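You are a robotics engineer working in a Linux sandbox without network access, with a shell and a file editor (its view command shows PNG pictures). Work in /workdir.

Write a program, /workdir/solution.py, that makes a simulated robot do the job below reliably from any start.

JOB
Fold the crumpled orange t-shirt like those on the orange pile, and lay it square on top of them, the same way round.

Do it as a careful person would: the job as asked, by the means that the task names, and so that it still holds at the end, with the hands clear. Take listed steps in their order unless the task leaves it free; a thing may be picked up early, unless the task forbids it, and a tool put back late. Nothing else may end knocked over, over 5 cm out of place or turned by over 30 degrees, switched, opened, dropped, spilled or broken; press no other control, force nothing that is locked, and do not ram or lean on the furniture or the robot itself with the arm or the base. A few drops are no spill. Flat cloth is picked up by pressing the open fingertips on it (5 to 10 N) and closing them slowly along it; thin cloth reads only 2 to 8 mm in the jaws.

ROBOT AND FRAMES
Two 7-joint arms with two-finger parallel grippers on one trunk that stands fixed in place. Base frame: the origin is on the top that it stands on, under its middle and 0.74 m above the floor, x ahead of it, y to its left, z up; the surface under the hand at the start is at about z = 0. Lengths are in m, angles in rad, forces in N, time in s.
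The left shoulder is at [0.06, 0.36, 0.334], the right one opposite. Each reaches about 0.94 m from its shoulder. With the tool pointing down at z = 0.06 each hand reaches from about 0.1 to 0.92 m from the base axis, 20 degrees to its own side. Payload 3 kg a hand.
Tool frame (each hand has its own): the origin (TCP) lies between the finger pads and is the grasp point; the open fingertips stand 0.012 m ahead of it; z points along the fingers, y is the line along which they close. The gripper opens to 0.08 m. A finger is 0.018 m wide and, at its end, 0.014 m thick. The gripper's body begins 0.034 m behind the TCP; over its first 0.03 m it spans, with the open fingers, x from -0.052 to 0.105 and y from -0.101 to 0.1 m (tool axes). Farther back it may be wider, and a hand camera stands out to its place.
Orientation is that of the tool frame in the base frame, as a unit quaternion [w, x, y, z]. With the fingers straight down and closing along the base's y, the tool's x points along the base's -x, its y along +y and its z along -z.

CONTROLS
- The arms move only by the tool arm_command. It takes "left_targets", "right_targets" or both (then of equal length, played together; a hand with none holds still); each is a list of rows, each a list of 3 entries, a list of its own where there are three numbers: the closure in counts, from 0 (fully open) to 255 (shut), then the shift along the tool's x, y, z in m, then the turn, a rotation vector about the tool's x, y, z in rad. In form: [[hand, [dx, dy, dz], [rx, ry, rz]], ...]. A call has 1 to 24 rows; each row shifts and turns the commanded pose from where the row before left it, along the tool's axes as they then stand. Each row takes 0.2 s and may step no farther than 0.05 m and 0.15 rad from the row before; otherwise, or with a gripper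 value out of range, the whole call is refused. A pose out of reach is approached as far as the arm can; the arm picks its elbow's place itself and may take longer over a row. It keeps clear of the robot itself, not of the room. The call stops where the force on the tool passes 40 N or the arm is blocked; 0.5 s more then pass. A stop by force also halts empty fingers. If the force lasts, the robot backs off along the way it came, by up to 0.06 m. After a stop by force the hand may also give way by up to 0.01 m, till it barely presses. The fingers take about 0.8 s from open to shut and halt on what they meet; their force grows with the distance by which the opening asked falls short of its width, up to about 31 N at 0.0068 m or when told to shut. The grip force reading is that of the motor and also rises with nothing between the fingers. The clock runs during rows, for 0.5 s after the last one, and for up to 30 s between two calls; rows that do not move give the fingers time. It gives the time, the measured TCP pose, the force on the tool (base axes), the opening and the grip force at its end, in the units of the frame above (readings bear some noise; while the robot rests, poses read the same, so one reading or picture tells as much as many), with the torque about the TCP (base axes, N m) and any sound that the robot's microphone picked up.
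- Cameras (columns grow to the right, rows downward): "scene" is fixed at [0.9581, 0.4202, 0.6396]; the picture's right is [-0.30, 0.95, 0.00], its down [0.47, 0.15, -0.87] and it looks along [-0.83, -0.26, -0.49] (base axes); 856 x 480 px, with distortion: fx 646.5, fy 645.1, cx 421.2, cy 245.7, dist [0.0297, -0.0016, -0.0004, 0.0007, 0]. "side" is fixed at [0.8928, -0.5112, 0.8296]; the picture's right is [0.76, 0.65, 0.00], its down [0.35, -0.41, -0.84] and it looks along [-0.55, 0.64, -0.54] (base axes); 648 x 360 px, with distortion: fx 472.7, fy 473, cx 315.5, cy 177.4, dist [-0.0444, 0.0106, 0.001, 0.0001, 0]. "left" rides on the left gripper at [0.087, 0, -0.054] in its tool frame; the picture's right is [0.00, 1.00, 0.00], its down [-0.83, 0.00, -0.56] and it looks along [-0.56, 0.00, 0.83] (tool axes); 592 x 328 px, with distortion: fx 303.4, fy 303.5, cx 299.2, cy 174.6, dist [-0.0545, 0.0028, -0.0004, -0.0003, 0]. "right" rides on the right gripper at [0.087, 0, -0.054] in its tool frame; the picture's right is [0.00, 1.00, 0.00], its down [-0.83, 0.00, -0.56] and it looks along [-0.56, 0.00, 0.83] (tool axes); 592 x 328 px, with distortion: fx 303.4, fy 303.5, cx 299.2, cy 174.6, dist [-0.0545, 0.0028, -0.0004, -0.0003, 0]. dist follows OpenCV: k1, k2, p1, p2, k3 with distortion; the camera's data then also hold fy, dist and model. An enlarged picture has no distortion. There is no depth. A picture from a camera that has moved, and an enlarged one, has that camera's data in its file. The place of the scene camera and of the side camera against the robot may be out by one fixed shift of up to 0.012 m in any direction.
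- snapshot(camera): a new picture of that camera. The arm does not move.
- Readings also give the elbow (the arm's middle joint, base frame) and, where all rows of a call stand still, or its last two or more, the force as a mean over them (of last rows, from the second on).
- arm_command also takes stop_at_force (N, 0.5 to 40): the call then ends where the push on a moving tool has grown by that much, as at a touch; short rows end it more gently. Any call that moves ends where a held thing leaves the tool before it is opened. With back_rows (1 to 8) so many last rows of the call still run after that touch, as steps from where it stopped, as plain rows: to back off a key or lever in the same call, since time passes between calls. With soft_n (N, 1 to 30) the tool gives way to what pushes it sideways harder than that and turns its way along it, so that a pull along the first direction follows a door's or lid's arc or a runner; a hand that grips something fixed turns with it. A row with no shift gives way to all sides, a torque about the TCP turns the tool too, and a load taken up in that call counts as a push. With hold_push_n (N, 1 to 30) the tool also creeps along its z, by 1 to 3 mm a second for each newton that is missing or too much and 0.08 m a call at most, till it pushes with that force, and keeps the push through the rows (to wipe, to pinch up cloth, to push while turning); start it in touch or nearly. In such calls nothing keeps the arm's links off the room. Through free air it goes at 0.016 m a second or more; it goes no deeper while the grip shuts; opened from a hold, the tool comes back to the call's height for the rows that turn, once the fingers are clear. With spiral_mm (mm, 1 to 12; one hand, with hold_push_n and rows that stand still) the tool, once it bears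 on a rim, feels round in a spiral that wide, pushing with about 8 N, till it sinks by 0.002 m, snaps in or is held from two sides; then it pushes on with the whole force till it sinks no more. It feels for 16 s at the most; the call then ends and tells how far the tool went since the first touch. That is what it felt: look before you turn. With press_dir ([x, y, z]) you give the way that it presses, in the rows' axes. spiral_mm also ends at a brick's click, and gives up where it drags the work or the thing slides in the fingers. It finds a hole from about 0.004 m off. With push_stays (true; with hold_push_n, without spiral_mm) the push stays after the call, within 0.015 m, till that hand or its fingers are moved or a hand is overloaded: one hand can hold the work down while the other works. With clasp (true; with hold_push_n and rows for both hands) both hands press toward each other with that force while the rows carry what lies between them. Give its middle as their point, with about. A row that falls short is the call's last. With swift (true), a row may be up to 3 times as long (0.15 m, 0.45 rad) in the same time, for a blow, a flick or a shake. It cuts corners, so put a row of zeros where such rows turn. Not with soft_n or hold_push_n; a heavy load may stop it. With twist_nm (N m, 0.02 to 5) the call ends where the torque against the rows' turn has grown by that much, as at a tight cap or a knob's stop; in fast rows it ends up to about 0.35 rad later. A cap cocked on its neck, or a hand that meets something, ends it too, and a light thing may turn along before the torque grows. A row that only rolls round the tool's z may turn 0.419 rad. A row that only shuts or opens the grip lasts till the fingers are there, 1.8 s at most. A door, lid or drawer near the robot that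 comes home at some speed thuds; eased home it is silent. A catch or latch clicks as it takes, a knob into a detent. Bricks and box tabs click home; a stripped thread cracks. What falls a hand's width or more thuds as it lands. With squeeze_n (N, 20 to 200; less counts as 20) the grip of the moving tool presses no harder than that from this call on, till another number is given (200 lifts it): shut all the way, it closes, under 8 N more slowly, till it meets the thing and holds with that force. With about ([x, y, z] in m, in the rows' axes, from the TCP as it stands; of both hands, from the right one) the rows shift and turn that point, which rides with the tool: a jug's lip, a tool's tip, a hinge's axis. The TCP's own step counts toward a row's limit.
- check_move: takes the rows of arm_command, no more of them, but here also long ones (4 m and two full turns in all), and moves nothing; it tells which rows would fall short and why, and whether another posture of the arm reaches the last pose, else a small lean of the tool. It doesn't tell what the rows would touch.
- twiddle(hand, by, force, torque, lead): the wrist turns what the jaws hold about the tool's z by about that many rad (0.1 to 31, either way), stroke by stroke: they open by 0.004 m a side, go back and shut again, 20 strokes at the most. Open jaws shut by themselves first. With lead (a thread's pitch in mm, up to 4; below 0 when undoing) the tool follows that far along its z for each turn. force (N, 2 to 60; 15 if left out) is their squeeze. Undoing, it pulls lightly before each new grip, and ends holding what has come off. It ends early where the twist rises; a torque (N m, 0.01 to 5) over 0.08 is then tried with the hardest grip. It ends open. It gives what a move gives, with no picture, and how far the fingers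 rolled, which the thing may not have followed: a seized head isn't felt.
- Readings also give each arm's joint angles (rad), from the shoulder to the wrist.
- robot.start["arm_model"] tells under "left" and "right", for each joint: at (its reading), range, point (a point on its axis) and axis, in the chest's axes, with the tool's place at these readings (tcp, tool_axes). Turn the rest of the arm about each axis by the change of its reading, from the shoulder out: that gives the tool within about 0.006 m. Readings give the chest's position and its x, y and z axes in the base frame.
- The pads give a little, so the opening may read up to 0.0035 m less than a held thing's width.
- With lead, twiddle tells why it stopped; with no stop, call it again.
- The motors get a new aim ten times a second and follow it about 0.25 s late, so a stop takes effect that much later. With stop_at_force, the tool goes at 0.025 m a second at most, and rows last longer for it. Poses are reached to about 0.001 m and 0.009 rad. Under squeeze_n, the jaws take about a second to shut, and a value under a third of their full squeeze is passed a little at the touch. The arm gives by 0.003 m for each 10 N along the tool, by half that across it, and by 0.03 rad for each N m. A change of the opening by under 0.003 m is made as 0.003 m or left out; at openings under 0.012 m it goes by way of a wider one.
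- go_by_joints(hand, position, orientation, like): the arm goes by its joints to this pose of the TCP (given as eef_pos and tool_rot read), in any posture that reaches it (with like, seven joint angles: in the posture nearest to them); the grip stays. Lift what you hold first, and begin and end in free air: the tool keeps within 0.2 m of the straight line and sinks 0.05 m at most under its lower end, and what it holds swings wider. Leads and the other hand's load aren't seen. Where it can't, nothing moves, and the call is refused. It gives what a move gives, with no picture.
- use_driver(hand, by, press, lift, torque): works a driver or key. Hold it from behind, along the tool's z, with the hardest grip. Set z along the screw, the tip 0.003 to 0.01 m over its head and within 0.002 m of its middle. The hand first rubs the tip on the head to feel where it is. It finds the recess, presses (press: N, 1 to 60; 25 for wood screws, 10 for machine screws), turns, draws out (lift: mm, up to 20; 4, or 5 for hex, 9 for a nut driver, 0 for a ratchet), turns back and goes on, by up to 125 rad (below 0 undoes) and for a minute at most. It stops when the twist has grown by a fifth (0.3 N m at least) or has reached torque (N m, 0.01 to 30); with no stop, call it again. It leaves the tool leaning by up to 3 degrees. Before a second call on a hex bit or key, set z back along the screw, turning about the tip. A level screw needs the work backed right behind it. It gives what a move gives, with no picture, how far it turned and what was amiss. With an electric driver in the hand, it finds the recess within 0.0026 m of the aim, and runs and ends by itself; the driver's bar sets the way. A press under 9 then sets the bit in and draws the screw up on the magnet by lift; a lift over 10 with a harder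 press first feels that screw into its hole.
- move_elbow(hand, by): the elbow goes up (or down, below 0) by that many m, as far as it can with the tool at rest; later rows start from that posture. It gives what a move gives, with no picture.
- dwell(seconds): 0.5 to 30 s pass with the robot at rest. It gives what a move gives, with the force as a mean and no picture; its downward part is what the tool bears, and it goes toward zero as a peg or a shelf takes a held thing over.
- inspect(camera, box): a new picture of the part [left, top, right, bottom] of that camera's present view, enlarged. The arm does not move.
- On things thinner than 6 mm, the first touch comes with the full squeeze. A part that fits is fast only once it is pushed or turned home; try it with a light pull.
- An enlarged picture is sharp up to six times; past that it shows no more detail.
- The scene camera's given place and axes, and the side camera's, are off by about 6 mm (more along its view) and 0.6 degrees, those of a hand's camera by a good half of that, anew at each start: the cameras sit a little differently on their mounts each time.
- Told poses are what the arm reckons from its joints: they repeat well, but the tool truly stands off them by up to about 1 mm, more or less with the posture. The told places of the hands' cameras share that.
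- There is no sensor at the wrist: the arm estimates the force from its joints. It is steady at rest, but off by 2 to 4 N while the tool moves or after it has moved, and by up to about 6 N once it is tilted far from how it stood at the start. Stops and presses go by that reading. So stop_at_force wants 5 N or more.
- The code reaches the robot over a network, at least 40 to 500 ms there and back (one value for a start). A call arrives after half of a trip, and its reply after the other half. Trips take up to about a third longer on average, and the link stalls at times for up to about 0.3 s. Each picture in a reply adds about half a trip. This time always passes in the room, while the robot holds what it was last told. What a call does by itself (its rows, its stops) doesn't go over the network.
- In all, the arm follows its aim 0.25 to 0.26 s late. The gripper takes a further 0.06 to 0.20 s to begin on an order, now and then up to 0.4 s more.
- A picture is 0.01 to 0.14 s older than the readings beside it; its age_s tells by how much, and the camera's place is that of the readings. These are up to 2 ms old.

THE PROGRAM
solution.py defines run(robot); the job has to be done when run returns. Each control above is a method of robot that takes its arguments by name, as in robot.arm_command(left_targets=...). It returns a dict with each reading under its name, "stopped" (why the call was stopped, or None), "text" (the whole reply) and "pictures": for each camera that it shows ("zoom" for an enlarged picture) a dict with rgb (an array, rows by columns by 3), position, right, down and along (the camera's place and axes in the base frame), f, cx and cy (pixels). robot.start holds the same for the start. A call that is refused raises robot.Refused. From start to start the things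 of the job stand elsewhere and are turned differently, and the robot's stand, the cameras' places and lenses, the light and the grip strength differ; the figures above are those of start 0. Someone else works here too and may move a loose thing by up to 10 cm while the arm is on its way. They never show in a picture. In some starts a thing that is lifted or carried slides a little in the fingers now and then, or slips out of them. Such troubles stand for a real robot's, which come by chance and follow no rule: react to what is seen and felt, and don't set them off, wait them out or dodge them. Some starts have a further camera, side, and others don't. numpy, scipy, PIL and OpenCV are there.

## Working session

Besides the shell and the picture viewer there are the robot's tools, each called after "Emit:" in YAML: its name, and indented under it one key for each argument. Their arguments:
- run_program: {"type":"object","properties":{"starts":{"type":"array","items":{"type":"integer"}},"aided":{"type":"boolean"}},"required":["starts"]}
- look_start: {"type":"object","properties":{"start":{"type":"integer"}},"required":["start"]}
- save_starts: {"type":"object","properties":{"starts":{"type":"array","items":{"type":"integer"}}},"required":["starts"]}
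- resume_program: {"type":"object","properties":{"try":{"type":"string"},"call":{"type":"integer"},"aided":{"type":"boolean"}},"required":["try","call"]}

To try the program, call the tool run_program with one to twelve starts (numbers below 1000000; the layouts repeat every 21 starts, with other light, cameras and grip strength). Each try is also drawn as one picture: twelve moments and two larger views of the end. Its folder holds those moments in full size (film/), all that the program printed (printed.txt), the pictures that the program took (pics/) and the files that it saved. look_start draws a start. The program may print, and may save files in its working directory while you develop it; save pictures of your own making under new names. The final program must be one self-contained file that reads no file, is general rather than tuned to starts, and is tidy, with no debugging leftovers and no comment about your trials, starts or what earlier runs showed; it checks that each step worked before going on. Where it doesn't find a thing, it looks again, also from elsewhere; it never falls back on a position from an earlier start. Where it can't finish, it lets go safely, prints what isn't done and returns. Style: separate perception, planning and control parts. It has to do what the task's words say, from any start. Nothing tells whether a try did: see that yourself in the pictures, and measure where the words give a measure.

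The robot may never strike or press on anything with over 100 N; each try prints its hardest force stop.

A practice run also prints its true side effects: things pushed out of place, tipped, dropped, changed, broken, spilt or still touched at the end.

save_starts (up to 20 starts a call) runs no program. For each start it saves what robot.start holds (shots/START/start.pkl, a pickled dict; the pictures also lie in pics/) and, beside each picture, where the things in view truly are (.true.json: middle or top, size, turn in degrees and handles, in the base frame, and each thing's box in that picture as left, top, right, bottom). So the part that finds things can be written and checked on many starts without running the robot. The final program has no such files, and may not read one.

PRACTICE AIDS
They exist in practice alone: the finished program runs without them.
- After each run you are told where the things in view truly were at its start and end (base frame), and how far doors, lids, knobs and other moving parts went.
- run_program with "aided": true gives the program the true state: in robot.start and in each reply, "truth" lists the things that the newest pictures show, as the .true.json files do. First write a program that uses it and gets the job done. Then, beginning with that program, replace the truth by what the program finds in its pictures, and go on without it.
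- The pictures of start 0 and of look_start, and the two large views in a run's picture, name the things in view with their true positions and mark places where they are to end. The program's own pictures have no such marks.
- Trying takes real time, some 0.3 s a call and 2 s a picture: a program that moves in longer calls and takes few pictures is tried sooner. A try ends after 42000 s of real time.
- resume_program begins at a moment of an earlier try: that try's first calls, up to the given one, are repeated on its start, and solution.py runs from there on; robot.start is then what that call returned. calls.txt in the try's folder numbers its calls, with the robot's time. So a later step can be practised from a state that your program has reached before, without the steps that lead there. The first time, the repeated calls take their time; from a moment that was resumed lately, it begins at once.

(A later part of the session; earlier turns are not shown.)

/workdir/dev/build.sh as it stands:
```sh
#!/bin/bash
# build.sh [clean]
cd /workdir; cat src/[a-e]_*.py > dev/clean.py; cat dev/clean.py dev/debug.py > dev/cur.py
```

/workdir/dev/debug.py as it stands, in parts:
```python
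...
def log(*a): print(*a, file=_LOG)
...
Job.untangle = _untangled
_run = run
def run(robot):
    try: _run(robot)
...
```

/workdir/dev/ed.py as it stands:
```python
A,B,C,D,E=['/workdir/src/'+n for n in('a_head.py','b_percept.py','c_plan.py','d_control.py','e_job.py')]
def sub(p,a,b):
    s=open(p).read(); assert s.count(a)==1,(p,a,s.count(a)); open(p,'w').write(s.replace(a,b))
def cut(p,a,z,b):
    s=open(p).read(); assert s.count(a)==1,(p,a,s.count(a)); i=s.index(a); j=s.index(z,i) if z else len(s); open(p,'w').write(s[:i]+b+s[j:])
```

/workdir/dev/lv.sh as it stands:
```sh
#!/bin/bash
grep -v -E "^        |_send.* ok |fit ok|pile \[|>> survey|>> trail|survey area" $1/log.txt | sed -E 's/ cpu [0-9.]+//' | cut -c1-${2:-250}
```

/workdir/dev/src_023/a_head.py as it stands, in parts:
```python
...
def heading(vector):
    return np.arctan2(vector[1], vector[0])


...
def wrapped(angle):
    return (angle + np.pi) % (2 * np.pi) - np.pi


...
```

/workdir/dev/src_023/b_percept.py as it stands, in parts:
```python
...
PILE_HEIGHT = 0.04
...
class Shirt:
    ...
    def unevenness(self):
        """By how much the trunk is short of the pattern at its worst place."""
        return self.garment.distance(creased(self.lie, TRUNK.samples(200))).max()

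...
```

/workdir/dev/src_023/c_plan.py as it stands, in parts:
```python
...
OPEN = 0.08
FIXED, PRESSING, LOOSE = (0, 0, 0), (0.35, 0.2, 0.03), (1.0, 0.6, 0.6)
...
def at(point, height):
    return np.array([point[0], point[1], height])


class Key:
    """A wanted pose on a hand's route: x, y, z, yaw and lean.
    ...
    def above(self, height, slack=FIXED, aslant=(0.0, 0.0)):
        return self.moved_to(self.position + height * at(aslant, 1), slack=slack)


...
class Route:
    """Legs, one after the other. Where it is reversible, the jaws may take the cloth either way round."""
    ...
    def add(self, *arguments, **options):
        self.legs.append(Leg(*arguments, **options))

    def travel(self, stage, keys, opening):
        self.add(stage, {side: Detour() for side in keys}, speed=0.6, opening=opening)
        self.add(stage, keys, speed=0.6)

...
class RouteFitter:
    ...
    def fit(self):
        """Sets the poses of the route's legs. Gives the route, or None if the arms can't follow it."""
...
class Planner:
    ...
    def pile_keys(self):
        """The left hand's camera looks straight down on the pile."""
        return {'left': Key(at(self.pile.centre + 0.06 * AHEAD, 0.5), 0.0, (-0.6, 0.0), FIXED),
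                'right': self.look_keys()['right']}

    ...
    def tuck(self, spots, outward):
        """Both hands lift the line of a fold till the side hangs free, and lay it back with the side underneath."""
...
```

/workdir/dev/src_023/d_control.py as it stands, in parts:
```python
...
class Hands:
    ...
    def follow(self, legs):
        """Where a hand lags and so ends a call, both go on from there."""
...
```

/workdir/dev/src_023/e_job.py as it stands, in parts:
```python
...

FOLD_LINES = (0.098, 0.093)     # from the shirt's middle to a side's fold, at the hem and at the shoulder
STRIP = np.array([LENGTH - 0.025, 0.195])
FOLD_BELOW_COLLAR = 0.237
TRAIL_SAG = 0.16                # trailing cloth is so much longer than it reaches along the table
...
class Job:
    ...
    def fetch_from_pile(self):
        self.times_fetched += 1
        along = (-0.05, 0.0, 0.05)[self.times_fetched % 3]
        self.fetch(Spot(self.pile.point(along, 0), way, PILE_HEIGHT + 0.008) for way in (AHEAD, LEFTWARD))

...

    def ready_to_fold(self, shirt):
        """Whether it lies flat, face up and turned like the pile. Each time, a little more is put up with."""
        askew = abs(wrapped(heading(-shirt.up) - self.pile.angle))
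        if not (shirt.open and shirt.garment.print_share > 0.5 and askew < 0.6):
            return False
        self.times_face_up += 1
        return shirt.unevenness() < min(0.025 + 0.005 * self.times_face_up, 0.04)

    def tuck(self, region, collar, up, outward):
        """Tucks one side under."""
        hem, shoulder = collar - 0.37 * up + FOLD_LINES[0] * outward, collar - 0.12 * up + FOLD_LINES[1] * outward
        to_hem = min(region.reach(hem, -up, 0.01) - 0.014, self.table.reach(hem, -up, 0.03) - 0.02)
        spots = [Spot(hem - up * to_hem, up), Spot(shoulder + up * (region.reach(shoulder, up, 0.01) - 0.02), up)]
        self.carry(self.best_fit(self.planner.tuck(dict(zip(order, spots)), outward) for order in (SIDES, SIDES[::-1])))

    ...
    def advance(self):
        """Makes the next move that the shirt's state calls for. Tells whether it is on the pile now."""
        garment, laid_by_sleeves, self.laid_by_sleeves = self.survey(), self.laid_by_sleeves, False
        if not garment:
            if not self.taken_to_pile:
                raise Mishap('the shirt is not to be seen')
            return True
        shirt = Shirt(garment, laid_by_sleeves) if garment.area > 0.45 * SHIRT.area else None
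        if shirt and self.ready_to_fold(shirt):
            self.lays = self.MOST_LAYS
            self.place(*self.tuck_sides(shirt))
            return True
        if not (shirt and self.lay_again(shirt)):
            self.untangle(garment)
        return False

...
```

View /workdir/pics/o.png

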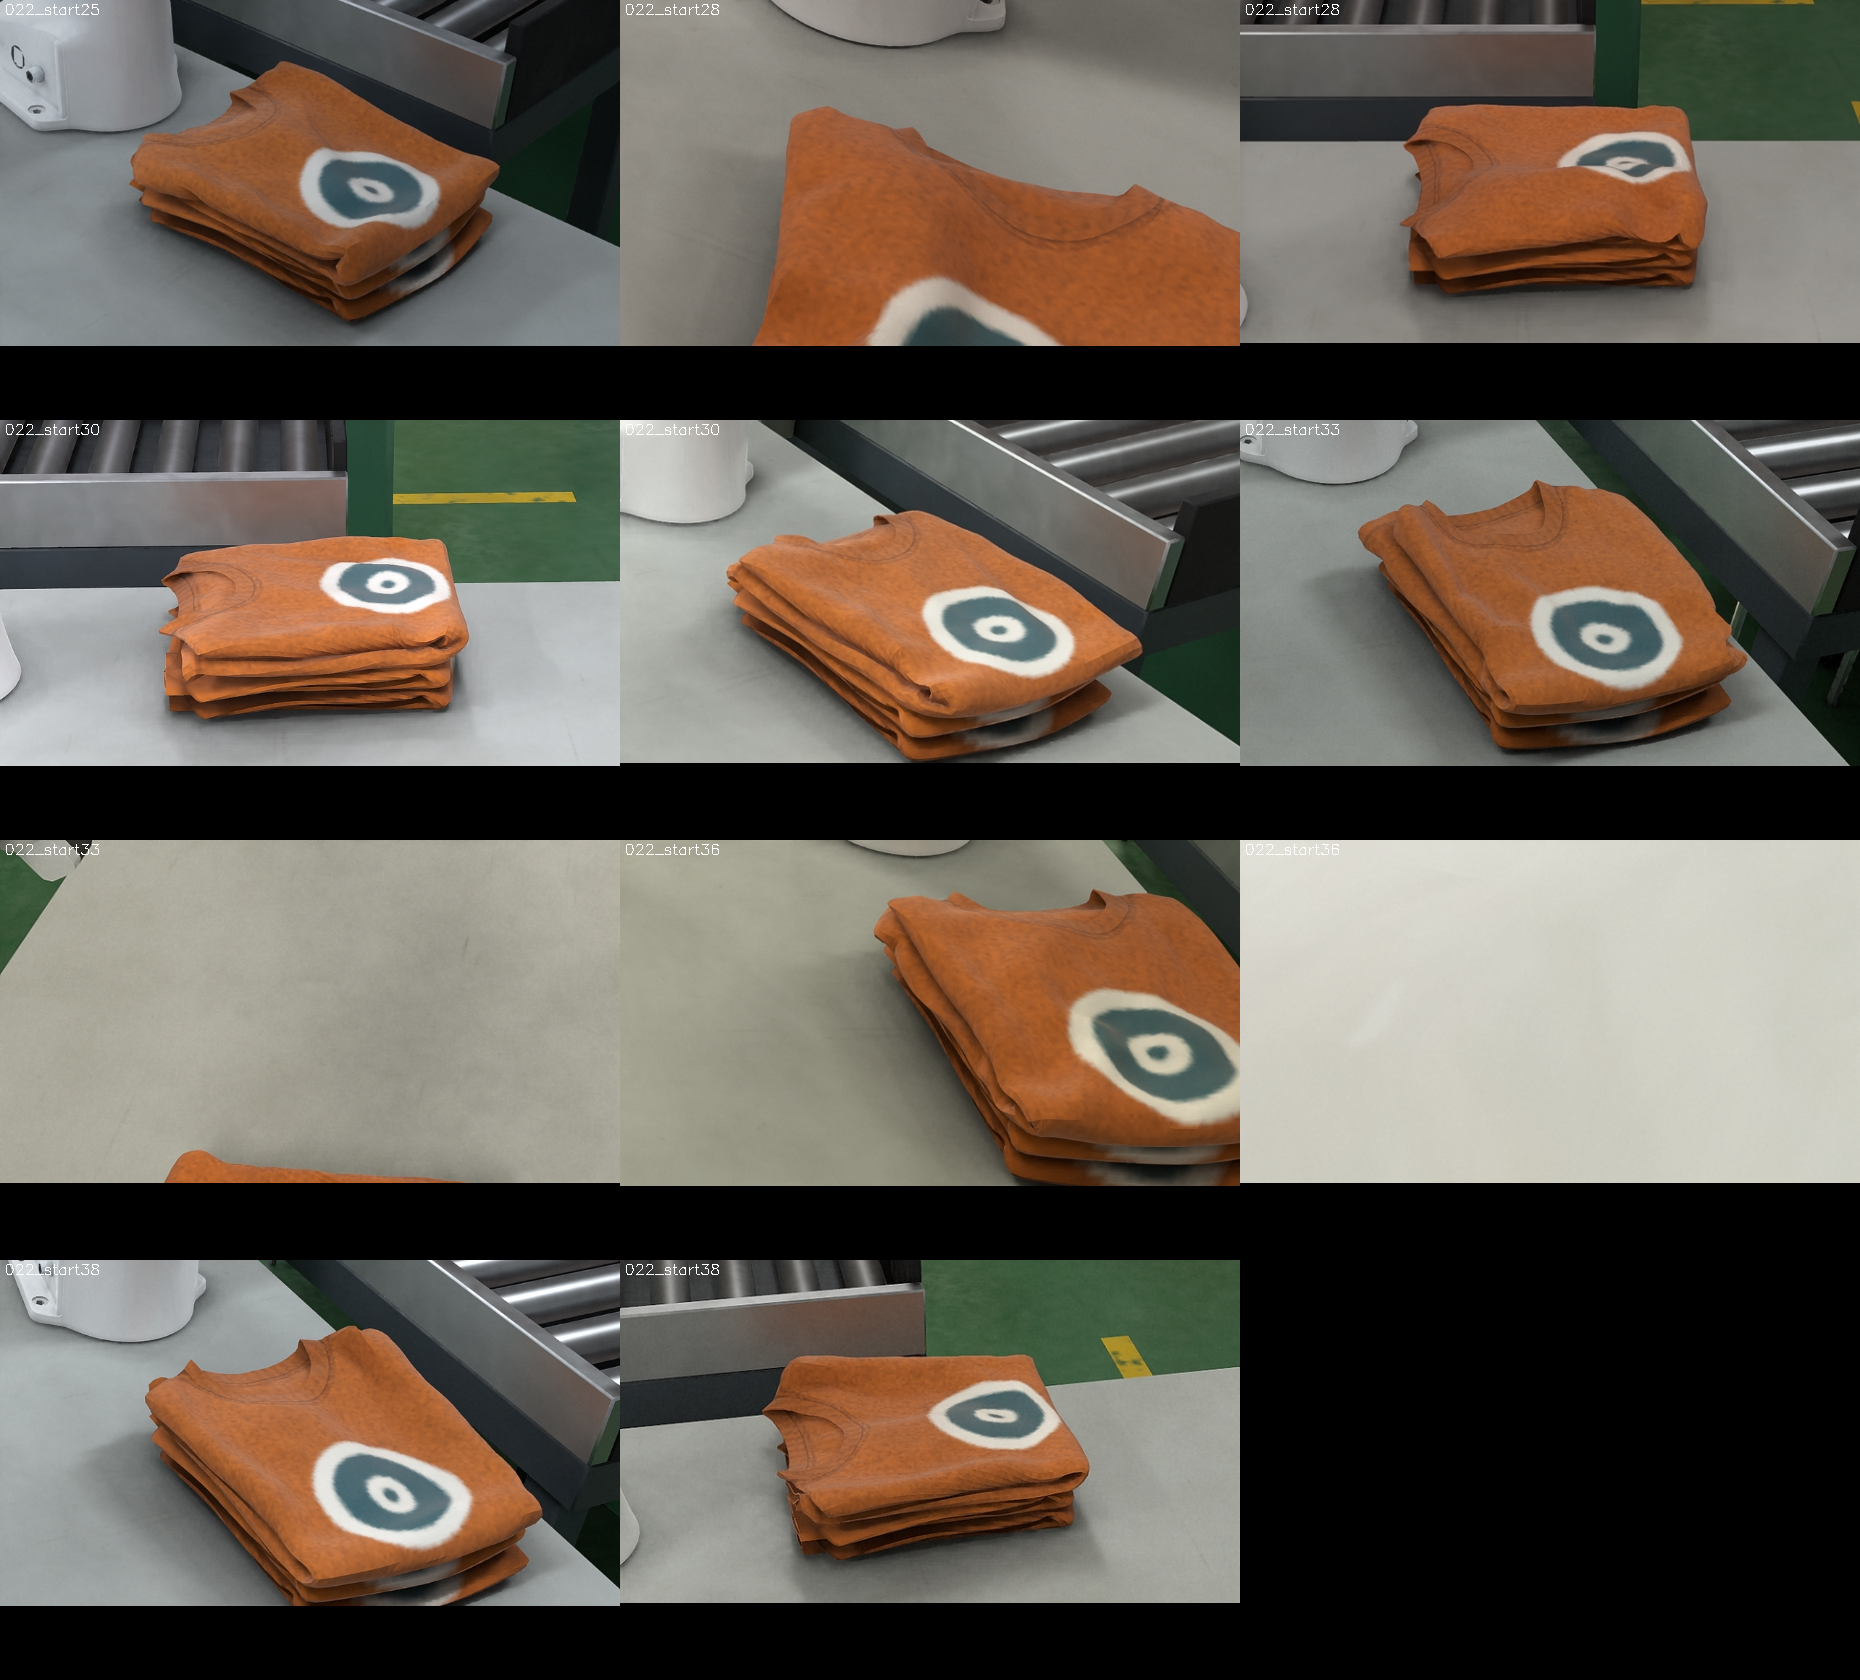

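```bash
cd /workdir; PYTHONPATH=dev python3 - <<'EOF'
from ed import *
sub(E,"FOLD_LINES = (0.098, 0.093) ","FOLD_LINES = (0.100, 0.091) ")
sub(E,"FOLD_BELOW_COLLAR = 0.237","FOLD_BELOW_COLLAR = 0.238")
cut(E,"    def ready_to_fold(self, shirt):","    def tuck(self, region",'''    def ready_to_fold(self, shirt):
        """Whether it lies flat, face up and turned like the pile.

        A pleat that outlasts being laid by the hem calls for hanging it up anew; each time, more is put up with.
        """
        askew = abs(wrapped(heading(-shirt.up) - self.pile.angle))
        if not (shirt.open and shirt.garment.print_share > 0.5 and askew < 0.6):
            return False
        self.lays = self.MOST_LAYS
        self.times_face_up += 1
        return shirt.unevenness() < min(0.008 + 0.01 * self.times_face_up, 0.04)

''')
sub(E,"""        if shirt and self.ready_to_fold(shirt):
            self.lays = self.MOST_LAYS
""","""        if shirt and not laid_by_sleeves and self.ready_to_fold(shirt):
""")
sub(E,"""        self.times_fetched += 1
""","""        self.times_fetched, self.times_face_up = self.times_fetched + 1, 0
""")
EOF
python3 - <<'EOF'
p='/workdir/dev/debug.py'; s=open(p).read()
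s=s.replace("_run = run\n","""def pat_route(self):
    route = Route(); first = None
    for along, across in ((0.045, -0.07), (0.045, 0.07), (-0.03, 0.07), (-0.03, -0.07)):
        point = self.pile.point(along, across)
        low = Key(at(point, PILE_HEIGHT + 0.029), 0.0 if first else self.pile.angle + np.pi / 2, slack=PRESSING, grasp=first)
        high = low.above(0.055)
        if first: route.add('pat', {'left': high}, speed=0.35)
        else: route.travel('pat', {'left': high}, OPEN)
        first = first or low
        route.add('pat', {'left': low}, speed=0.12)
        route.add('pat', {'left': low})
        route.add('pat', {'left': high}, speed=0.2)
    route.travel('return', self.pile_keys(), OPEN)
    return route
_check2 = Job.check_pile
def _patted(self):
    out = _check2(self)
    route = pat_route(self.planner)
    if self.hands.fit(route, self.pile):
        log('>> pat')
        legs = route.legs
        for a, b in ((0, 4), (4, 8), (8, 12), (12, 16), (16, 99)): self.hands.follow(legs[a:b])
        out = _check2(self)
    print('check:', out); raise SystemExit
Job.check_pile = _patted
_run = run
""")
open(p,'w').write(s)
EOF
dev/build.sh; python3 dev/runlocal.py 9 2 20 11 -o /workdir/local/flat -k "dict(bendk=.006,layers=1,h=.014,flat=(.42,-.05,2.2,True))" 2>&1 | tail -5; for s in 9 2 20 11; do sed -n '/TOP edges/,$p' local/flat/$s/log.txt | grep -v "top_z\|  r p\|zoom" | cut -c1-140; cat local/flat/$s/warn.txt | head -3; done
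```

```text
2 sim 110s busy 67s real 79s {'ok': False, 'edges': [17, -35, 11, 33], 'neck': [-104, -21], 'top': 0.0, 'zmax': 0.092} warn 0 | stopped early 
9 sim 126s busy 76s real 91s {'ok': False, 'edges': [13, -30, 16, 21], 'neck': [-105, 13], 'top': 0.0, 'zmax': 0.089} warn 0 | stopped early 
11 sim 95s busy 59s real 68s {'ok': False, 'edges': [13, -14, 15, 30], 'neck': [-104, 42], 'top': 0.0, 'zmax': 0.079} warn 0 | stopped early 
20 sim 125s busy 83s real 95s {'ok': False, 'edges': [16, -22, 9, 12], 'neck': [-106, 10], 'top': 0.0, 'zmax': 0.089} warn 0 | stopped early 
   TOP edges out (near, right, far, left) [-0.002, 0.028, 0.008, 0.024] print [-0.003, 0.003] 0.0033
   check on the pile it sticks out by 0.026 m and its print is off by 0.005 m
   fit ok cost 7.4 worst [0.8, 0.0, 0.0, 0.0, 0.0, 0.0, 0.0, 0.2] at leg 13.5 cpu 1.0
>> pat
   _send 10 rows t=110.4 real=76 ok {}
        l p=[0.417, 0.308, 0.066] F=[1.0, -1.3, -1.5] w=0.0800 q=[0.5, 0.1, -0.3, 2.8, 0.4, 0.2, -1.2]
        [{'own_corners': [[0.3160000145435333, 0.2590000033378601, 0.03200000151991844], [0.34700000286102295, 0.5009999871253967, 0.0199999
   _send 9 rows t=113.1 real=78 ok {}
        l p=[0.417, 0.448, 0.066] F=[1.7, -0.8, 0.5] w=0.0800 q=[0.4, 0.2, -0.5, 2.8, 0.2, 0.2, -1.4]
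        [{'own_corners': [[0.3160000145435333, 0.2590000033378601, 0.03200000151991844], [0.34700000286102295, 0.5009999871253967, 0.0199999
   _send 8 rows t=115.6 real=81 ok {}
        l p=[0.342, 0.448, 0.066] F=[-0.8, -2.1, -1.7] w=0.0800 q=[0.3, 0.0, -0.6, 2.9, -0.6, 0.4, -0.5]
        [{'own_corners': [[0.3160000145435333, 0.2590000033378601, 0.03200000151991844], [0.34599998593330383, 0.49799999594688416, 0.017000
   _send 9 rows t=118.3 real=84 ok {}
        l p=[0.342, 0.308, 0.066] F=[0.5, -1.4, 0.2] w=0.0800 q=[0.6, 0.0, -0.4, 2.9, -0.4, 0.4, -0.4]
        [{'own_corners': [[0.31700000166893005, 0.2590000033378601, 0.03200000151991844], [0.34700000286102295, 0.5, 0.017999999225139618], 
   _send 6 rows t=120.4 real=86 ok {}
        l p=[0.431, 0.378, 0.496] F=[0.2, -0.5, -2.0] w=0.0800 q=[0.5, -0.2, -0.4, 1.8, -0.1, 2.1, 0.0]
        [{'own_corners': [[0.31700000166893005, 0.2590000033378601, 0.03200000151991844], [0.3479999899864197, 0.5009999871253967, 0.0189999
   TOP edges out (near, right, far, left) [-0.002, 0.026, 0.014, 0.024] print [0.003, 0.003] 0.004248
   check on the pile it sticks out by 0.025 m and its print is off by 0.005 m
   TOP edges out (near, right, far, left) [-0.002, 0.029, 0.011, 0.03] print [-0.0, -0.013] 0.003512
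   check on the pile it sticks out by 0.026 m and its print is off by 0.012 m
   fit ok cost 0.7 worst [0.2, 0.0, 0.0, 0.0, 0.0, 0.0, 0.0, 0.0] at leg 14.0 cpu 0.4
>> pat
   _send 10 rows t=97.3 real=70 ok {}
        l p=[0.414, 0.515, 0.066] F=[2.4, 0.4, 0.2] w=0.0800 q=[-0.2, 0.2, -0.2, 2.8, 0.2, 0.2, 1.0]
        [{'own_corners': [[0.3089999854564667, 0.46700000762939453, 0.019999999552965164], [0.33799999952316284, 0.6990000009536743, 0.01099
   _send 8 rows t=99.5 real=71 ok {}
        l p=[0.41, 0.655, 0.066] F=[1.2, 0.2, 0.2] w=0.0800 q=[-0.4, 0.3, -0.3, 2.5, 0.3, 0.3, 0.6]
        [{'own_corners': [[0.3089999854564667, 0.46799999475479126, 0.019999999552965164], [0.3370000123977661, 0.6980000138282776, 0.010999
   _send 8 rows t=101.7 real=73 ok {}
        l p=[0.336, 0.653, 0.066] F=[1.7, -0.7, -0.2] w=0.0800 q=[-0.4, 0.2, -0.3, 2.7, 0.3, 0.2, 0.5]
        [{'own_corners': [[0.3109999895095825, 0.4659999907016754, 0.023000000044703484], [0.3370000123977661, 0.6980000138282776, 0.0109999
   _send 9 rows t=104.2 real=75 ok {}
        l p=[0.339, 0.513, 0.066] F=[2.2, 1.2, -0.7] w=0.0800 q=[-0.1, 0.1, -0.4, 2.9, 0.5, 0.3, 0.5]
        [{'own_corners': [[0.3070000112056732, 0.4580000042915344, 0.0020000000949949026], [0.3370000123977661, 0.6980000138282776, 0.010999
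   _send 8 rows t=106.4 real=78 ok {}
        l p=[0.427, 0.584, 0.495] F=[2.8, 1.3, -1.3] w=0.0800 q=[-0.0, -0.0, -0.4, 1.7, -0.3, 2.1, -0.5]
        [{'own_corners': [[0.3070000112056732, 0.4580000042915344, 0.0020000000949949026], [0.3370000123977661, 0.6980000138282776, 0.010999
   TOP edges out (near, right, far, left) [-0.003, 0.032, 0.015, 0.028] print [0.003, -0.023] 0.003928
   check on the pile it sticks out by 0.031 m and its print is off by 0.023 m
   TOP edges out (near, right, far, left) [-0.004, 0.027, 0.015, 0.016] print [-0.004, 0.008] 0.0042239999999999995
   check on the pile it sticks out by 0.024 m and its print is off by 0.008 m
   fit ok cost 16.5 worst [0.4, 0.0, 0.0, 0.0, 0.0, 0.0, 0.0, 0.0] at leg 13.5 cpu 1.0
>> pat
   _send 10 rows t=114.5 real=85 ok {}
        l p=[0.317, 0.458, 0.066] F=[-1.1, -0.2, 1.8] w=0.0800 q=[-0.2, 0.0, -0.2, 2.9, 0.4, 0.5, 0.3]
        [{'own_corners': [[0.23199999332427979, 0.44600000977516174, 0.05299999937415123], [0.25, 0.5839999914169312, 0.041999999433755875],
   _send 9 rows t=116.8 real=86 ok {}
        l p=[0.315, 0.598, 0.066] F=[-0.7, -1.6, 0.2] w=0.0800 q=[-0.5, 0.1, -0.2, 2.9, 0.2, 0.2, 0.2]
        [{'own_corners': [[0.2329999953508377, 0.44600000977516174, 0.05400000140070915], [0.25, 0.5830000042915344, 0.041999999433755875], 
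   _send 8 rows t=119.0 real=88 ok {}
        l p=[0.24, 0.597, 0.066] F=[-2.1, -0.5, 1.0] w=0.0800 q=[-0.5, 0.0, -0.5, 2.9, 0.1, 0.4, 0.0]
        [{'own_corners': [[0.2329999953508377, 0.44600000977516174, 0.05400000140070915], [0.25099998712539673, 0.5849999785423279, 0.041999
   _send 8 rows t=121.1 real=90 ok {}
        l p=[0.242, 0.457, 0.066] F=[-1.0, -1.3, 2.1] w=0.0800 q=[-0.2, 0.0, -0.3, 2.9, 0.2, 0.8, 0.1]
        [{'own_corners': [[0.2329999953508377, 0.44600000977516174, 0.05400000140070915], [0.25099998712539673, 0.5839999914169312, 0.041999
   _send 6 rows t=122.9 real=92 ok {}
        l p=[0.33, 0.527, 0.494] F=[-2.1, -0.1, 0.4] w=0.0800 q=[-0.1, -0.4, -0.2, 2.0, -0.3, 2.1, -0.3]
        [{'own_corners': [[0.2329999953508377, 0.44600000977516174, 0.05400000140070915], [0.25099998712539673, 0.5849999785423279, 0.041999
   TOP edges out (near, right, far, left) [-0.003, 0.025, 0.016, 0.016] print [-0.002, 0.01] 0.004404
   check on the pile it sticks out by 0.023 m and its print is off by 0.011 m
   TOP edges out (near, right, far, left) [-0.002, 0.01, 0.021, 0.024] print [0.003, 0.023] 0.004256
   check on the pile it sticks out by 0.023 m and its print is off by 0.024 m
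   fit ok cost 18.4 worst [0.8, 0.0, 0.0, 0.0, 0.0, 0.0, 0.0, 0.1] at leg 13.5 cpu 0.7
>> pat
   _send 8 rows t=81.8 real=61 ok {}
        l p=[0.369, 0.26, 0.066] F=[-0.1, -0.4, 2.0] w=0.0800 q=[0.4, 0.1, -0.1, 2.9, -0.2, 0.3, -0.4]
        [{'own_corners': [[0.2619999945163727, 0.24500000476837158, 0.041999999433755875], [0.2770000100135803, 0.39399999380111694, 0.04600
   _send 9 rows t=84.5 real=62 ok {}
        l p=[0.368, 0.4, 0.066] F=[0.6, -0.3, 1.9] w=0.0800 q=[0.2, 0.1, -0.3, 2.9, -0.4, 0.3, -0.6]
        [{'own_corners': [[0.2619999945163727, 0.24500000476837158, 0.041999999433755875], [0.2770000100135803, 0.39500001072883606, 0.04600
   _send 8 rows t=87.0 real=63 ok {}
        l p=[0.293, 0.399, 0.066] F=[-0.6, 0.7, 1.4] w=0.0800 q=[0.2, 0.0, -0.2, 2.9, -0.5, 0.7, -0.2]
        [{'own_corners': [[0.2619999945163727, 0.24300000071525574, 0.041999999433755875], [0.2770000100135803, 0.39500001072883606, 0.04600
   _send 9 rows t=89.7 real=64 ok {}
        l p=[0.294, 0.259, 0.066] F=[-0.3, 0.3, -0.3] w=0.0800 q=[0.4, 0.0, 0.0, 2.9, -0.2, 0.6, -0.1]
        [{'own_corners': [[0.25999999046325684, 0.2370000034570694, 0.041999999433755875], [0.27900001406669617, 0.39399999380111694, 0.0460
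   _send 6 rows t=91.9 real=66 ok {}
        l p=[0.383, 0.329, 0.496] F=[0.4, -0.4, 1.2] w=0.0800 q=[0.2, -0.3, -0.1, 2.0, 0.0, 2.1, 0.1]
        [{'own_corners': [[0.25999999046325684, 0.23499999940395355, 0.041999999433755875], [0.28200000524520874, 0.39399999380111694, 0.046
   TOP edges out (near, right, far, left) [-0.002, 0.014, 0.021, 0.028] print [0.003, 0.026] 0.004392
   check on the pile it sticks out by 0.026 m and its print is off by 0.027 m
```

```bash
cd /workdir; cp dev/cur.py solution.py; cp dev/cur.py dev/solution_024.py; rm -rf dev/src_024; cp -r src dev/src_024
```

```text
(no output)
```

Emit:
run_program:
  starts: [76,83,42,53,43,47]
  aided: true

```text
start 76: the program ran to its end; ended at 413 s after 136 calls; force stops 0; side effects: none; picture: runs/024_start76/film.png
truly, at the start (base frame, m): orange t-shirt middle [0.366, 0.217, 0.032], its own corners (two of the hem, then the upper outer ends) [[0.324, 0.262, 0.002], [0.367, 0.199, 0.001], [0.353, 0.105, 0.007], [0.299, 0.183, 0.013]], the middle of its top edge [0.351, 0.096, 0.004], 19% lying open; folded orange t-shirt middle [0.369, 0.578, 0.031], turned 91.0 degrees; folded orange t-shirt middle [0.371, 0.586, 0.01], turned 89.0 degrees
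truly, at the end (base frame, m): orange t-shirt middle [0.381, 0.582, 0.054], its own corners (two of the hem, then the upper outer ends) [[0.269, 0.535, 0.049], [0.255, 0.641, 0.052], [0.323, 0.538, 0.063], [0.34, 0.596, 0.054]], the middle of its top edge [0.267, 0.574, 0.046], 28% lying open
truly, parts that move: shrink tunnel roller turns from 0 (shut) to 360 (open) degrees: 0 at the start, 0 to 0 on the way, 0 at the end; shrink tunnel roller turns from 0 (shut) to 360 (open) degrees: 0 at the start, 0 to 0 on the way, 0 at the end; shrink tunnel roller turns from 0 (shut) to 360 (open) degrees: 0 at the start, 0 to 0 on the way, 0 at the end; shrink tunnel roller turns from 0 (shut) to 360 (open) degrees: 0 at the start, 0 to 0 on the way, 0 at the end; shrink tunnel roller turns from 0 (shut) to 360 (open) degrees: 0 at the start, 0 to 0 on the way, 0 at the end
check: None
stopped early

start 83: the program ran to its end; ended at 505 s after 158 calls; force stops 1, the hardest at 49 N; side effects: none; picture: runs/024_start83/film.png
truly, at the start (base frame, m): orange t-shirt middle [0.258, 0.169, 0.032], its own corners (two of the hem, then the upper outer ends) [[0.203, 0.195, 0.002], [0.265, 0.153, 0.001], [0.286, 0.06, 0.007], [0.208, 0.113, 0.013]], the middle of its top edge [0.288, 0.051, 0.004], 19% lying open; folded orange t-shirt middle [0.269, 0.528, 0.031], turned 91.0 degrees; folded orange t-shirt middle [0.271, 0.536, 0.01], turned 89.0 degrees
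truly, at the end (base frame, m): orange t-shirt middle [0.288, 0.526, 0.055], its own corners (two of the hem, then the upper outer ends) [[0.197, 0.446, 0.056], [0.183, 0.579, 0.043], [0.238, 0.484, 0.068], [0.248, 0.544, 0.049]], the middle of its top edge [0.171, 0.524, 0.043], 27% lying open
truly, parts that move: shrink tunnel roller turns from 0 (shut) to 360 (open) degrees: 0 at the start, 0 to 0 on the way, 0 at the end; shrink tunnel roller turns from 0 (shut) to 360 (open) degrees: 0 at the start, 0 to 0 on the way, 0 at the end; shrink tunnel roller turns from 0 (shut) to 360 (open) degrees: 0 at the start, 0 to 0 on the way, 0 at the end; shrink tunnel roller turns from 0 (shut) to 360 (open) degrees: 0 at the start, 0 to 0 on the way, 0 at the end; shrink tunnel roller turns from 0 (shut) to 360 (open) degrees: 0 at the start, 0 to 0 on the way, 0 at the end
Setback: the cloth hangs bunched between the hands
Setback: stopped in row 1 (left hand): the force on the tool passed its limit at 49 N (the readings are from after the stop); the commanded pose is now the measured one
check: None
stopped early

start 42: the program ran to its end; ended at 221 s after 74 calls; force stops 0; side effects: none; picture: runs/024_start42/film.png
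truly, at the start (base frame, m): orange t-shirt middle [0.316, 0.18, 0.032], its own corners (two of the hem, then the upper outer ends) [[0.282, 0.232, 0.002], [0.313, 0.163, 0.001], [0.282, 0.073, 0.007], [0.243, 0.159, 0.013]], the middle of its top edge [0.279, 0.064, 0.004], 19% lying open; folded orange t-shirt middle [0.319, 0.528, 0.031], turned 91.0 degrees; folded orange t-shirt middle [0.321, 0.536, 0.01], turned 89.0 degrees
truly, at the end (base frame, m): orange t-shirt middle [0.328, 0.528, 0.054], its own corners (two of the hem, then the upper outer ends) [[0.196, 0.446, 0.056], [0.206, 0.574, 0.047], [0.284, 0.468, 0.058], [0.286, 0.514, 0.049]], the middle of its top edge [0.213, 0.534, 0.051], 27% lying open
truly, parts that move: shrink tunnel roller turns from 0 (shut) to 360 (open) degrees: 0 at the start, 0 to 0 on the way, 0 at the end; shrink tunnel roller turns from 0 (shut) to 360 (open) degrees: 0 at the start, 0 to 0 on the way, 0 at the end; shrink tunnel roller turns from 0 (shut) to 360 (open) degrees: 0 at the start, 0 to 0 on the way, 0 at the end; shrink tunnel roller turns from 0 (shut) to 360 (open) degrees: 0 at the start, 0 to 0 on the way, 0 at the end; shrink tunnel roller turns from 0 (shut) to 360 (open) degrees: 0 at the start, 0 to 0 on the way, 0 at the end
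check: None
stopped early

start 53: the program ran to its end; ended at 394 s after 135 calls; force stops 0; side effects: none; picture: runs/024_start53/film.png
truly, at the start (base frame, m): orange t-shirt middle [0.315, -0.112, 0.032], its own corners (two of the hem, then the upper outer ends) [[0.284, -0.058, 0.002], [0.311, -0.129, 0.001], [0.275, -0.217, 0.007], [0.241, -0.128, 0.013]], the middle of its top edge [0.271, -0.225, 0.004], 19% lying open; folded orange t-shirt middle [0.319, 0.328, 0.031], turned 91.0 degrees; folded orange t-shirt middle [0.321, 0.336, 0.01], turned 89.0 degrees
truly, at the end (base frame, m): orange t-shirt middle [0.41, -0.147, 0.007], its own corners (two of the hem, then the upper outer ends) [[0.267, -0.306, 0.004], [0.568, -0.324, 0.002], [0.549, -0.067, 0.001], [0.237, -0.006, 0.012]], the middle of its top edge [0.394, 0.065, 0.002], 75% lying open
Setback: a hand fell short
Setback: a hand fell short
Setback: a hand fell short
Setback: a hand fell short
Setback: a hand fell short
Setback: a hand fell short
Setback: a hand fell short
Setback: a hand fell short
Setback: a hand fell short
The hands did not get back to rest: a hand fell short
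Not done: the shirt does not lie neatly folded on its pile; a hand fell short

start 43: the program ran to its end; ended at 425 s after 150 calls; force stops 0; side effects: none; picture: runs/024_start43/film.png
truly, at the start (base frame, m): orange t-shirt middle [0.399, 0.113, 0.032], its own corners (two of the hem, then the upper outer ends) [[0.347, 0.146, 0.002], [0.405, 0.096, 0.001], [0.415, 0.002, 0.007], [0.343, 0.063, 0.013]], the middle of its top edge [0.416, -0.008, 0.004], 19% lying open; folded orange t-shirt middle [0.369, 0.478, 0.031], turned 91.0 degrees; folded orange t-shirt middle [0.371, 0.486, 0.01], turned 89.0 degrees
truly, at the end (base frame, m): orange t-shirt middle [0.374, 0.488, 0.054], its own corners (two of the hem, then the upper outer ends) [[0.308, 0.354, 0.06], [0.279, 0.55, 0.05], [0.31, 0.458, 0.055], [0.335, 0.503, 0.048]], the middle of its top edge [0.26, 0.491, 0.043], 29% lying open
truly, parts that move: air compressor power switch turns from 0 (shut) to 50 (open) degrees: -0 at the start, -0 to -0 on the way, -0 at the end; shrink tunnel roller turns from 0 (shut) to 360 (open) degrees: 0 at the start, 0 to 0 on the way, 0 at the end; shrink tunnel roller turns from 0 (shut) to 360 (open) degrees: 0 at the start, 0 to 0 on the way, 0 at the end; shrink tunnel roller turns from 0 (shut) to 360 (open) degrees: 0 at the start, 0 to 0 on the way, 0 at the end; shrink tunnel roller turns from 0 (shut) to 360 (open) degrees: 0 at the start, 0 to 0 on the way, 0 at the end; shrink tunnel roller turns from 0 (shut) to 360 (open) degrees: 0 at the start, 0 to 0 on the way, 0 at the end
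check: None
stopped early

start 47: the program ran to its end; ended at 540 s after 178 calls; force stops 0; side effects: none; picture: runs/024_start47/film.png
truly, at the start (base frame, m): orange t-shirt middle [0.305, 0.064, 0.032], its own corners (two of the hem, then the upper outer ends) [[0.254, 0.099, 0.002], [0.309, 0.047, 0.001], [0.314, -0.048, 0.007], [0.246, 0.017, 0.013]], the middle of its top edge [0.315, -0.058, 0.004], 19% lying open; folded orange t-shirt middle [0.319, 0.478, 0.031], turned 91.0 degrees; folded orange t-shirt middle [0.321, 0.486, 0.01], turned 89.0 degrees
truly, at the end (base frame, m): orange t-shirt middle [0.331, 0.482, 0.053], its own corners (two of the hem, then the upper outer ends) [[0.213, 0.446, 0.05], [0.204, 0.549, 0.053], [0.298, 0.424, 0.055], [0.277, 0.478, 0.047]], the middle of its top edge [0.212, 0.477, 0.049], 27% lying open
truly, parts that move: shrink tunnel roller turns from 0 (shut) to 360 (open) degrees: 0 at the start, 0 to 0 on the way, 0 at the end; shrink tunnel roller turns from 0 (shut) to 360 (open) degrees: 0 at the start, 0 to 0 on the way, 0 at the end; shrink tunnel roller turns from 0 (shut) to 360 (open) degrees: 0 at the start, 0 to 0 on the way, 0 at the end; shrink tunnel roller turns from 0 (shut) to 360 (open) degrees: 0 at the start, 0 to 0 on the way, 0 at the end; shrink tunnel roller turns from 0 (shut) to 360 (open) degrees: 0 at the start, 0 to 0 on the way, 0 at the end
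Setback: a hand fell short
Setback: a hand fell short
check: None
stopped early
```

```bash
cd /workdir; for s in 53 47; do echo == $s; dev/lv.sh runs/024_start$s 125 | grep -v "tuck middle\|stretch short by 0.000\|>> tuck t\|zoom"; done
```

```text
== 53
>> untangle t=1.7
   trail length 0.474 tail [0.388, -0.213]
   trail length 0.511 tail [0.367, -0.178]
   spread {'left': [0.367, -0.178]} 0.55 [[0.26, -0.1], [0.61, -0.1]]
   __init__ area 0.53 open 0 misfit 3.2 uneven 16 left -1 teal 0.00 lie [0.52, -0.27, 5.81, 0.5, 0.12, 0.06, -0.01, -0.06] [(
>> lay_again t=72.7
   spread {'left': [0.382, -0.18], 'right': [0.618, -0.315]} 0.312 [[0.15, -0.05], [0.65, -0.05]]
   _send 1 rows t=89.4 real=2194 SHORT stopped in row 1 (right hand): the force on the tool changed by as much as was asked; 
   stretch short by 0.029
   __init__ area 0.73 open 1 misfit 6.6 uneven 28 left 1 teal 0.76 lie [0.7, -0.06, 1.54, 0.0, 1.0, 0.03, 0.0, 0.0] [('h', 1,
>> lay_again t=99.2
>> untangle t=99.2
   trail length 0.494 tail [0.455, -0.194]
   trail length 0.542 tail [0.399, -0.143]
   spread {'left': [0.399, -0.143]} 0.55 [[0.26, -0.1], [0.61, -0.1]]
>> untangle t=172.5
   trail length 0.594 tail [0.44, -0.091]
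   spread {'left': [0.44, -0.091]} 0.55 [[0.26, -0.1], [0.61, -0.1]]
   __init__ area 0.65 open 0 misfit 3.5 uneven 3 left 1 teal 0.00 lie [0.53, -0.29, 5.44, 0.88, 0.11, 0.02, 0.0, 0.02] [('h',
>> lay_again t=223.9
   spread {'left': [0.627, 0.116], 'right': [0.332, -0.256]} 0.47 [[0.25, -0.07], [0.65, -0.07]]
   __init__ area 0.66 open 0 misfit 3.5 uneven 0 left 1 teal 0.00 lie [0.32, -0.08, 4.73, 1.55, 0.32, 0.04, -0.0, -0.03] [('h
>> lay_again t=251.1
   spread {'left': [0.338, 0.067], 'right': [0.34, -0.229]} 0.312 [[0.42, 0.17], [0.42, -0.34]]
   _send 11 rows t=269.6 real=5561 SHORT None {}
   _send 1 rows t=271.0 real=5595 SHORT None {}
   _send 14 rows t=273.5 real=5651 SHORT None {}
>> untangle t=290.3
   trail length 0.546 tail [0.4, -0.141]
   spread {'left': [0.4, -0.141]} 0.55 [[0.26, -0.1], [0.61, -0.1]]
   _send 3 rows t=324.8 real=6731 SHORT stopped in row 3 (right hand): the force on the tool changed by as much as was asked;
   stretch short by 0.023
   __init__ area 0.71 open 0 misfit 6.9 uneven 6 left 1 teal 0.73 lie [0.32, -0.13, 4.83, 1.47, 0.32, -0.0, -0.02, -0.02] [('
>> lay_again t=333.8
   spread {'left': [0.337, 0.004], 'right': [0.349, -0.287]} 0.312 [[0.42, 0.17], [0.42, -0.34]]
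   _send 11 rows t=355.4 real=7445 SHORT None {}
   _send 1 rows t=358.1 real=7515 SHORT stopped in row 1 (left hand): the force on the tool changed by as much as was asked; 
   stretch short by 0.036
   _send 11 rows t=366.1 real=7728 SHORT None {}
   _send 14 rows t=368.6 real=7738 SHORT None {}
   _send 13 rows t=369.6 real=7741 SHORT None {}
   _send 12 rows t=370.6 real=7745 SHORT None {}
   _send 14 rows t=371.9 real=7749 SHORT None {}
   _send 13 rows t=372.9 real=7753 SHORT None {}
   _send 12 rows t=373.9 real=7756 SHORT None {}
   _send 14 rows t=375.1 real=7759 SHORT None {}
   _send 13 rows t=376.1 real=7762 SHORT None {}
   _send 12 rows t=377.1 real=7764 SHORT None {}
   _send 14 rows t=378.4 real=7768 SHORT None {}
   _send 13 rows t=379.4 real=7771 SHORT None {}
   _send 12 rows t=380.4 real=7774 SHORT None {}
   _send 14 rows t=381.7 real=7778 SHORT None {}
   _send 13 rows t=382.7 real=7780 SHORT None {}
   _send 12 rows t=383.7 real=7783 SHORT None {}
   _send 14 rows t=385.0 real=7787 SHORT None {}
   _send 13 rows t=386.0 real=7790 SHORT None {}
   _send 12 rows t=387.0 real=7794 SHORT None {}
   _send 14 rows t=388.3 real=7798 SHORT None {}
   _send 13 rows t=389.3 real=7800 SHORT None {}
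   _send 12 rows t=390.3 real=7803 SHORT None {}
   _send 14 rows t=391.5 real=7808 SHORT None {}
   _send 13 rows t=392.5 real=7810 SHORT None {}
   _send 12 rows t=393.5 real=7813 SHORT None {}
== 47
>> untangle t=1.7
   trail length 0.495 tail [0.383, -0.123]
   trail length 0.525 tail [0.453, -0.091]
   spread {'left': [0.453, -0.091]} 0.55 [[0.26, 0.0], [0.61, 0.0]]
>> untangle t=71.7
   trail length 0.477 tail [0.403, -0.14]
   trail length 0.459 tail [0.465, -0.16]
   trail length 0.459 tail [0.442, -0.159]
   spread {'left': [0.442, -0.159]} 0.55 [[0.26, 0.0], [0.61, 0.0]]
   _send 4 rows t=140.8 real=3384 SHORT stopped in row 4 (left hand): the force on the tool changed by as much as was asked; 
   stretch short by 0.085
>> untangle t=150.0
   trail length 0.368 tail [0.392, -0.251]
   trail length 0.510 tail [0.416, -0.107]
   spread {'left': [0.416, -0.107]} 0.55 [[0.26, 0.0], [0.61, 0.0]]
   __init__ area 0.61 open 0 misfit 3.0 uneven 10 left 1 teal 0.00 lie [0.56, 0.15, 3.79, 2.42, 0.08, 0.03, 0.02, 0.09] [('h'
>> lay_again t=206.7
   spread {'left': [0.342, 0.069], 'right': [0.556, -0.271]} 0.47 [[0.26, 0.0], [0.66, 0.0]]
   _send 1 rows t=223.4 real=5376 SHORT stopped in row 1 (right hand): the force on the tool changed by as much as was asked;
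   stretch short by 0.041
   __init__ area 0.73 open 0 misfit 5.6 uneven 2 left 1 teal 0.26 lie [0.32, -0.02, 4.73, 1.61, 0.35, -0.0, 0.0, 0.17] [('h',
>> lay_again t=234.9
   spread {'left': [0.33, 0.137], 'right': [0.363, -0.168]} 0.312 [[0.42, 0.24], [0.42, -0.26]]
   __init__ area 0.86 open 1 misfit 0.9 uneven 12 left 1 teal 0.96 lie [0.43, -0.29, 6.23, 0.0, 1.0, 0.03, 0.0, 0.0] [('h', 1
>> lay_again t=261.0
   spread {'left': [0.568, -0.255], 'right': [0.274, -0.26]} 0.312 [[0.16, 0.0], [0.66, 0.0]]
   __init__ area 0.83 open 1 misfit 2.0 uneven 19 left 1 teal 0.93 lie [0.7, 0.01, 1.55, 0.0, 1.0, 0.03, 0.0, 0.0] [('h', 1, 
>> lay_again t=290.7
>> untangle t=290.7
   trail length 0.520 tail [0.437, -0.097]
   spread {'left': [0.437, -0.097]} 0.55 [[0.26, 0.0], [0.61, 0.0]]
   _send 3 rows t=329.1 real=7596 SHORT stopped in row 3 (right hand): the force on the tool changed by as much as was asked;
   stretch short by 0.020
   __init__ area 0.57 open 0 misfit 2.1 uneven 8 left 1 teal 0.11 lie [0.51, 0.21, 3.61, 2.76, 0.11, 0.04, -0.01, 0.01] [('h'
>> lay_again t=338.1
   spread {'left': [0.598, 0.266], 'right': [0.377, 0.121]} 0.312 [[0.42, 0.24], [0.42, -0.26]]
   _send 1 rows t=355.1 real=8131 SHORT stopped in row 1 (left hand): the force on the tool changed by as much as was asked; 
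   stretch short by 0.025
   _send 11 rows t=362.1 real=8289 SHORT None {}
   _send 6 rows t=363.2 real=8292 SHORT None {}
   _send 5 rows t=364.1 real=8295 SHORT None {}
   __init__ area 0.70 open 0 misfit 3.9 uneven 2 left 1 teal 0.00 lie [0.58, -0.1, 1.5, 1.53, 0.28, 0.0, 0.06, 0.34] [('h', 1
>> lay_again t=370.6
   spread {'left': [0.589, 0.095], 'right': [0.553, -0.264]} 0.312 [[0.16, 0.0], [0.66, 0.0]]
   __init__ area 0.75 open 0 misfit 10.3 uneven 27 left 1 teal 0.00 lie [0.52, -0.08, 2.71, 1.87, 0.08, -0.0, 0.02, 0.19] [('
>> lay_again t=397.8
   spread {'left': [0.232, 0.11], 'right': [0.645, 0.143]} 0.47 [[0.71, 0.0], [0.31, 0.0]]
   _send 1 rows t=415.0 real=9017 SHORT stopped in row 1 (left hand): the force on the tool changed by as much as was asked; 
   stretch short by 0.024
   __init__ area 0.71 open 0 misfit 3.4 uneven 9 left 1 teal 0.00 lie [0.62, -0.07, 1.49, 1.61, 0.34, 0.01, 0.03, -0.12] [('h
>> lay_again t=422.3
   spread {'left': [0.623, 0.08], 'right': [0.597, -0.228]} 0.312 [[0.16, 0.0], [0.66, 0.0]]
   __init__ area 0.89 open 1 misfit 0.4 uneven 5 left 1 teal 0.94 lie [0.68, -0.01, 1.54, 0.0, 1.0, 0.03, 0.0, 0.0] [('h', 1,
>> tuck_sides t=446.2
   tuck_sides strip [0.45, 0.001] 180.0 [0.477, 0.185] out 0.010 widths [[94, 98], [92, 92], [92, 92], [90, 88], [92, 87]]
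>> place t=491.4
   onto_pile {'left': [0.442, 0.076], 'right': [0.442, -0.074]} [0.0, 0.0]
   TOP edges out (near, right, far, left) [0.006, -0.0, 0.007, 0.007] print [0.001, 0.005] 0.0038959999999999997
   check None
>> pat
   TOP edges out (near, right, far, left) [0.006, -0.0, 0.009, 0.007] print [0.0, 0.005] 0.0038039999999999997
   check None
```

```bash
cd /workdir; for s in 76 83 42 43 47; do echo == $s; sed -n '/>> place/,$p' runs/024_start$s/log.txt | grep -o "top_z': [0-9.]*\|>> pat\|TOP.*print" | tail -12 | tr '\n' ' ' | sed "s/top_z': //g"; echo; done; python3 dev/pk.py runs/024_start76 runs/024_start83 runs/024_start42 runs/024_start43 runs/024_start47
```

```text
== 76
0.341 0.308 0.152 0.079 TOP edges out (near, right, far, left) [0.006, 0.014, 0.012, 0.01] print >> pat 0.079 0.075 0.075 0.074 0.075 TOP edges out (near, right, far, left) [0.006, 0.012, 0.012, 0.01] print 
== 83
0.345 0.309 0.095 0.085 TOP edges out (near, right, far, left) [-0.0, 0.02, 0.01, -0.001] print >> pat 0.086 0.079 0.079 0.079 0.079 TOP edges out (near, right, far, left) [-0.0, 0.021, 0.01, 0.001] print 
== 42
0.346 0.306 0.091 0.08 TOP edges out (near, right, far, left) [0.008, 0.008, 0.006, 0.0] print >> pat 0.076 0.076 0.076 0.076 0.076 TOP edges out (near, right, far, left) [0.008, 0.006, 0.006, 0.002] print 
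== 43
0.338 0.275 0.094 0.083 TOP edges out (near, right, far, left) [0.009, 0.022, -0.0, 0.018] print >> pat 0.082 0.083 0.082 0.078 0.08 TOP edges out (near, right, far, left) [0.009, 0.022, 0.001, 0.02] print 
== 47
0.344 0.277 0.092 0.072 TOP edges out (near, right, far, left) [0.006, -0.0, 0.007, 0.007] print >> pat 0.073 0.07 0.071 0.071 0.071 TOP edges out (near, right, far, left) [0.006, -0.0, 0.009, 0.007] print 
024_start76 pile [0.371 0.582] -0.0 [0.23  0.208] left [111, 109, 103, 103, 105] right [101, 115, 109, 97, 87] near [106, 119, 104, 106, 104] far [115, 119, 123, 123, 121]
024_start76 pile [0.371 0.582] -0.0 [0.23  0.208] left [111, 111, 103, 101, 103] right [97, 115, 109, 97, 89] near [106, 119, 104, 106, 104] far [117, 123, 123, 123, 121]
024_start83 pile [0.274 0.528] 1.5 [0.23  0.206] left [100, 101, 97, 96, 95] right [104, 118, 106, 97, 94] near [100, 112, 106, 109, 108] far [118, 121, 124, 124, 119]
024_start83 pile [0.274 0.528] 1.5 [0.23  0.206] left [100, 101, 97, 96, 95] right [106, 118, 106, 99, 96] near [102, 112, 106, 109, 108] far [120, 123, 124, 122, 119]
024_start42 pile [0.321 0.524] -0.0 [0.226 0.204] left [102, 100, 98, 94, 90] right [108, 100, 94, 90, 88] near [108, 112, 103, 112, 121] far [119, 119, 117, 112, 108]
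024_start42 pile [0.321 0.524] -0.0 [0.226 0.204] left [102, 102, 98, 94, 90] right [108, 100, 94, 90, 86] near [106, 110, 103, 112, 121] far [119, 119, 117, 114, 112]
024_start43 pile [0.366 0.48 ] 2.0 [0.23  0.207] left [121, 120, 112, 110, 101] right [106, 120, 97, 93, 90] near [115, 110, 106, 110, 109] far [110, 111, 113, 113, 110]
024_start43 pile [0.366 0.48 ] 2.0 [0.23  0.207] left [123, 122, 112, 110, 101] right [104, 122, 95, 93, 92] near [113, 114, 106, 112, 107] far [110, 111, 113, 111, 112]
024_start47 pile [0.323 0.48 ] 1.1 [0.228 0.206] left [109, 107, 100, 95, 94] right [102, 100, 95, 90, 89] near [107, 117, 104, 113, 106] far [118, 118, 121, 120, 119]
024_start47 pile [0.323 0.48 ] 1.1 [0.228 0.206] left [109, 105, 102, 95, 94] right [102, 98, 95, 92, 91] near [109, 115, 104, 113, 106] far [118, 118, 121, 122, 119]
```

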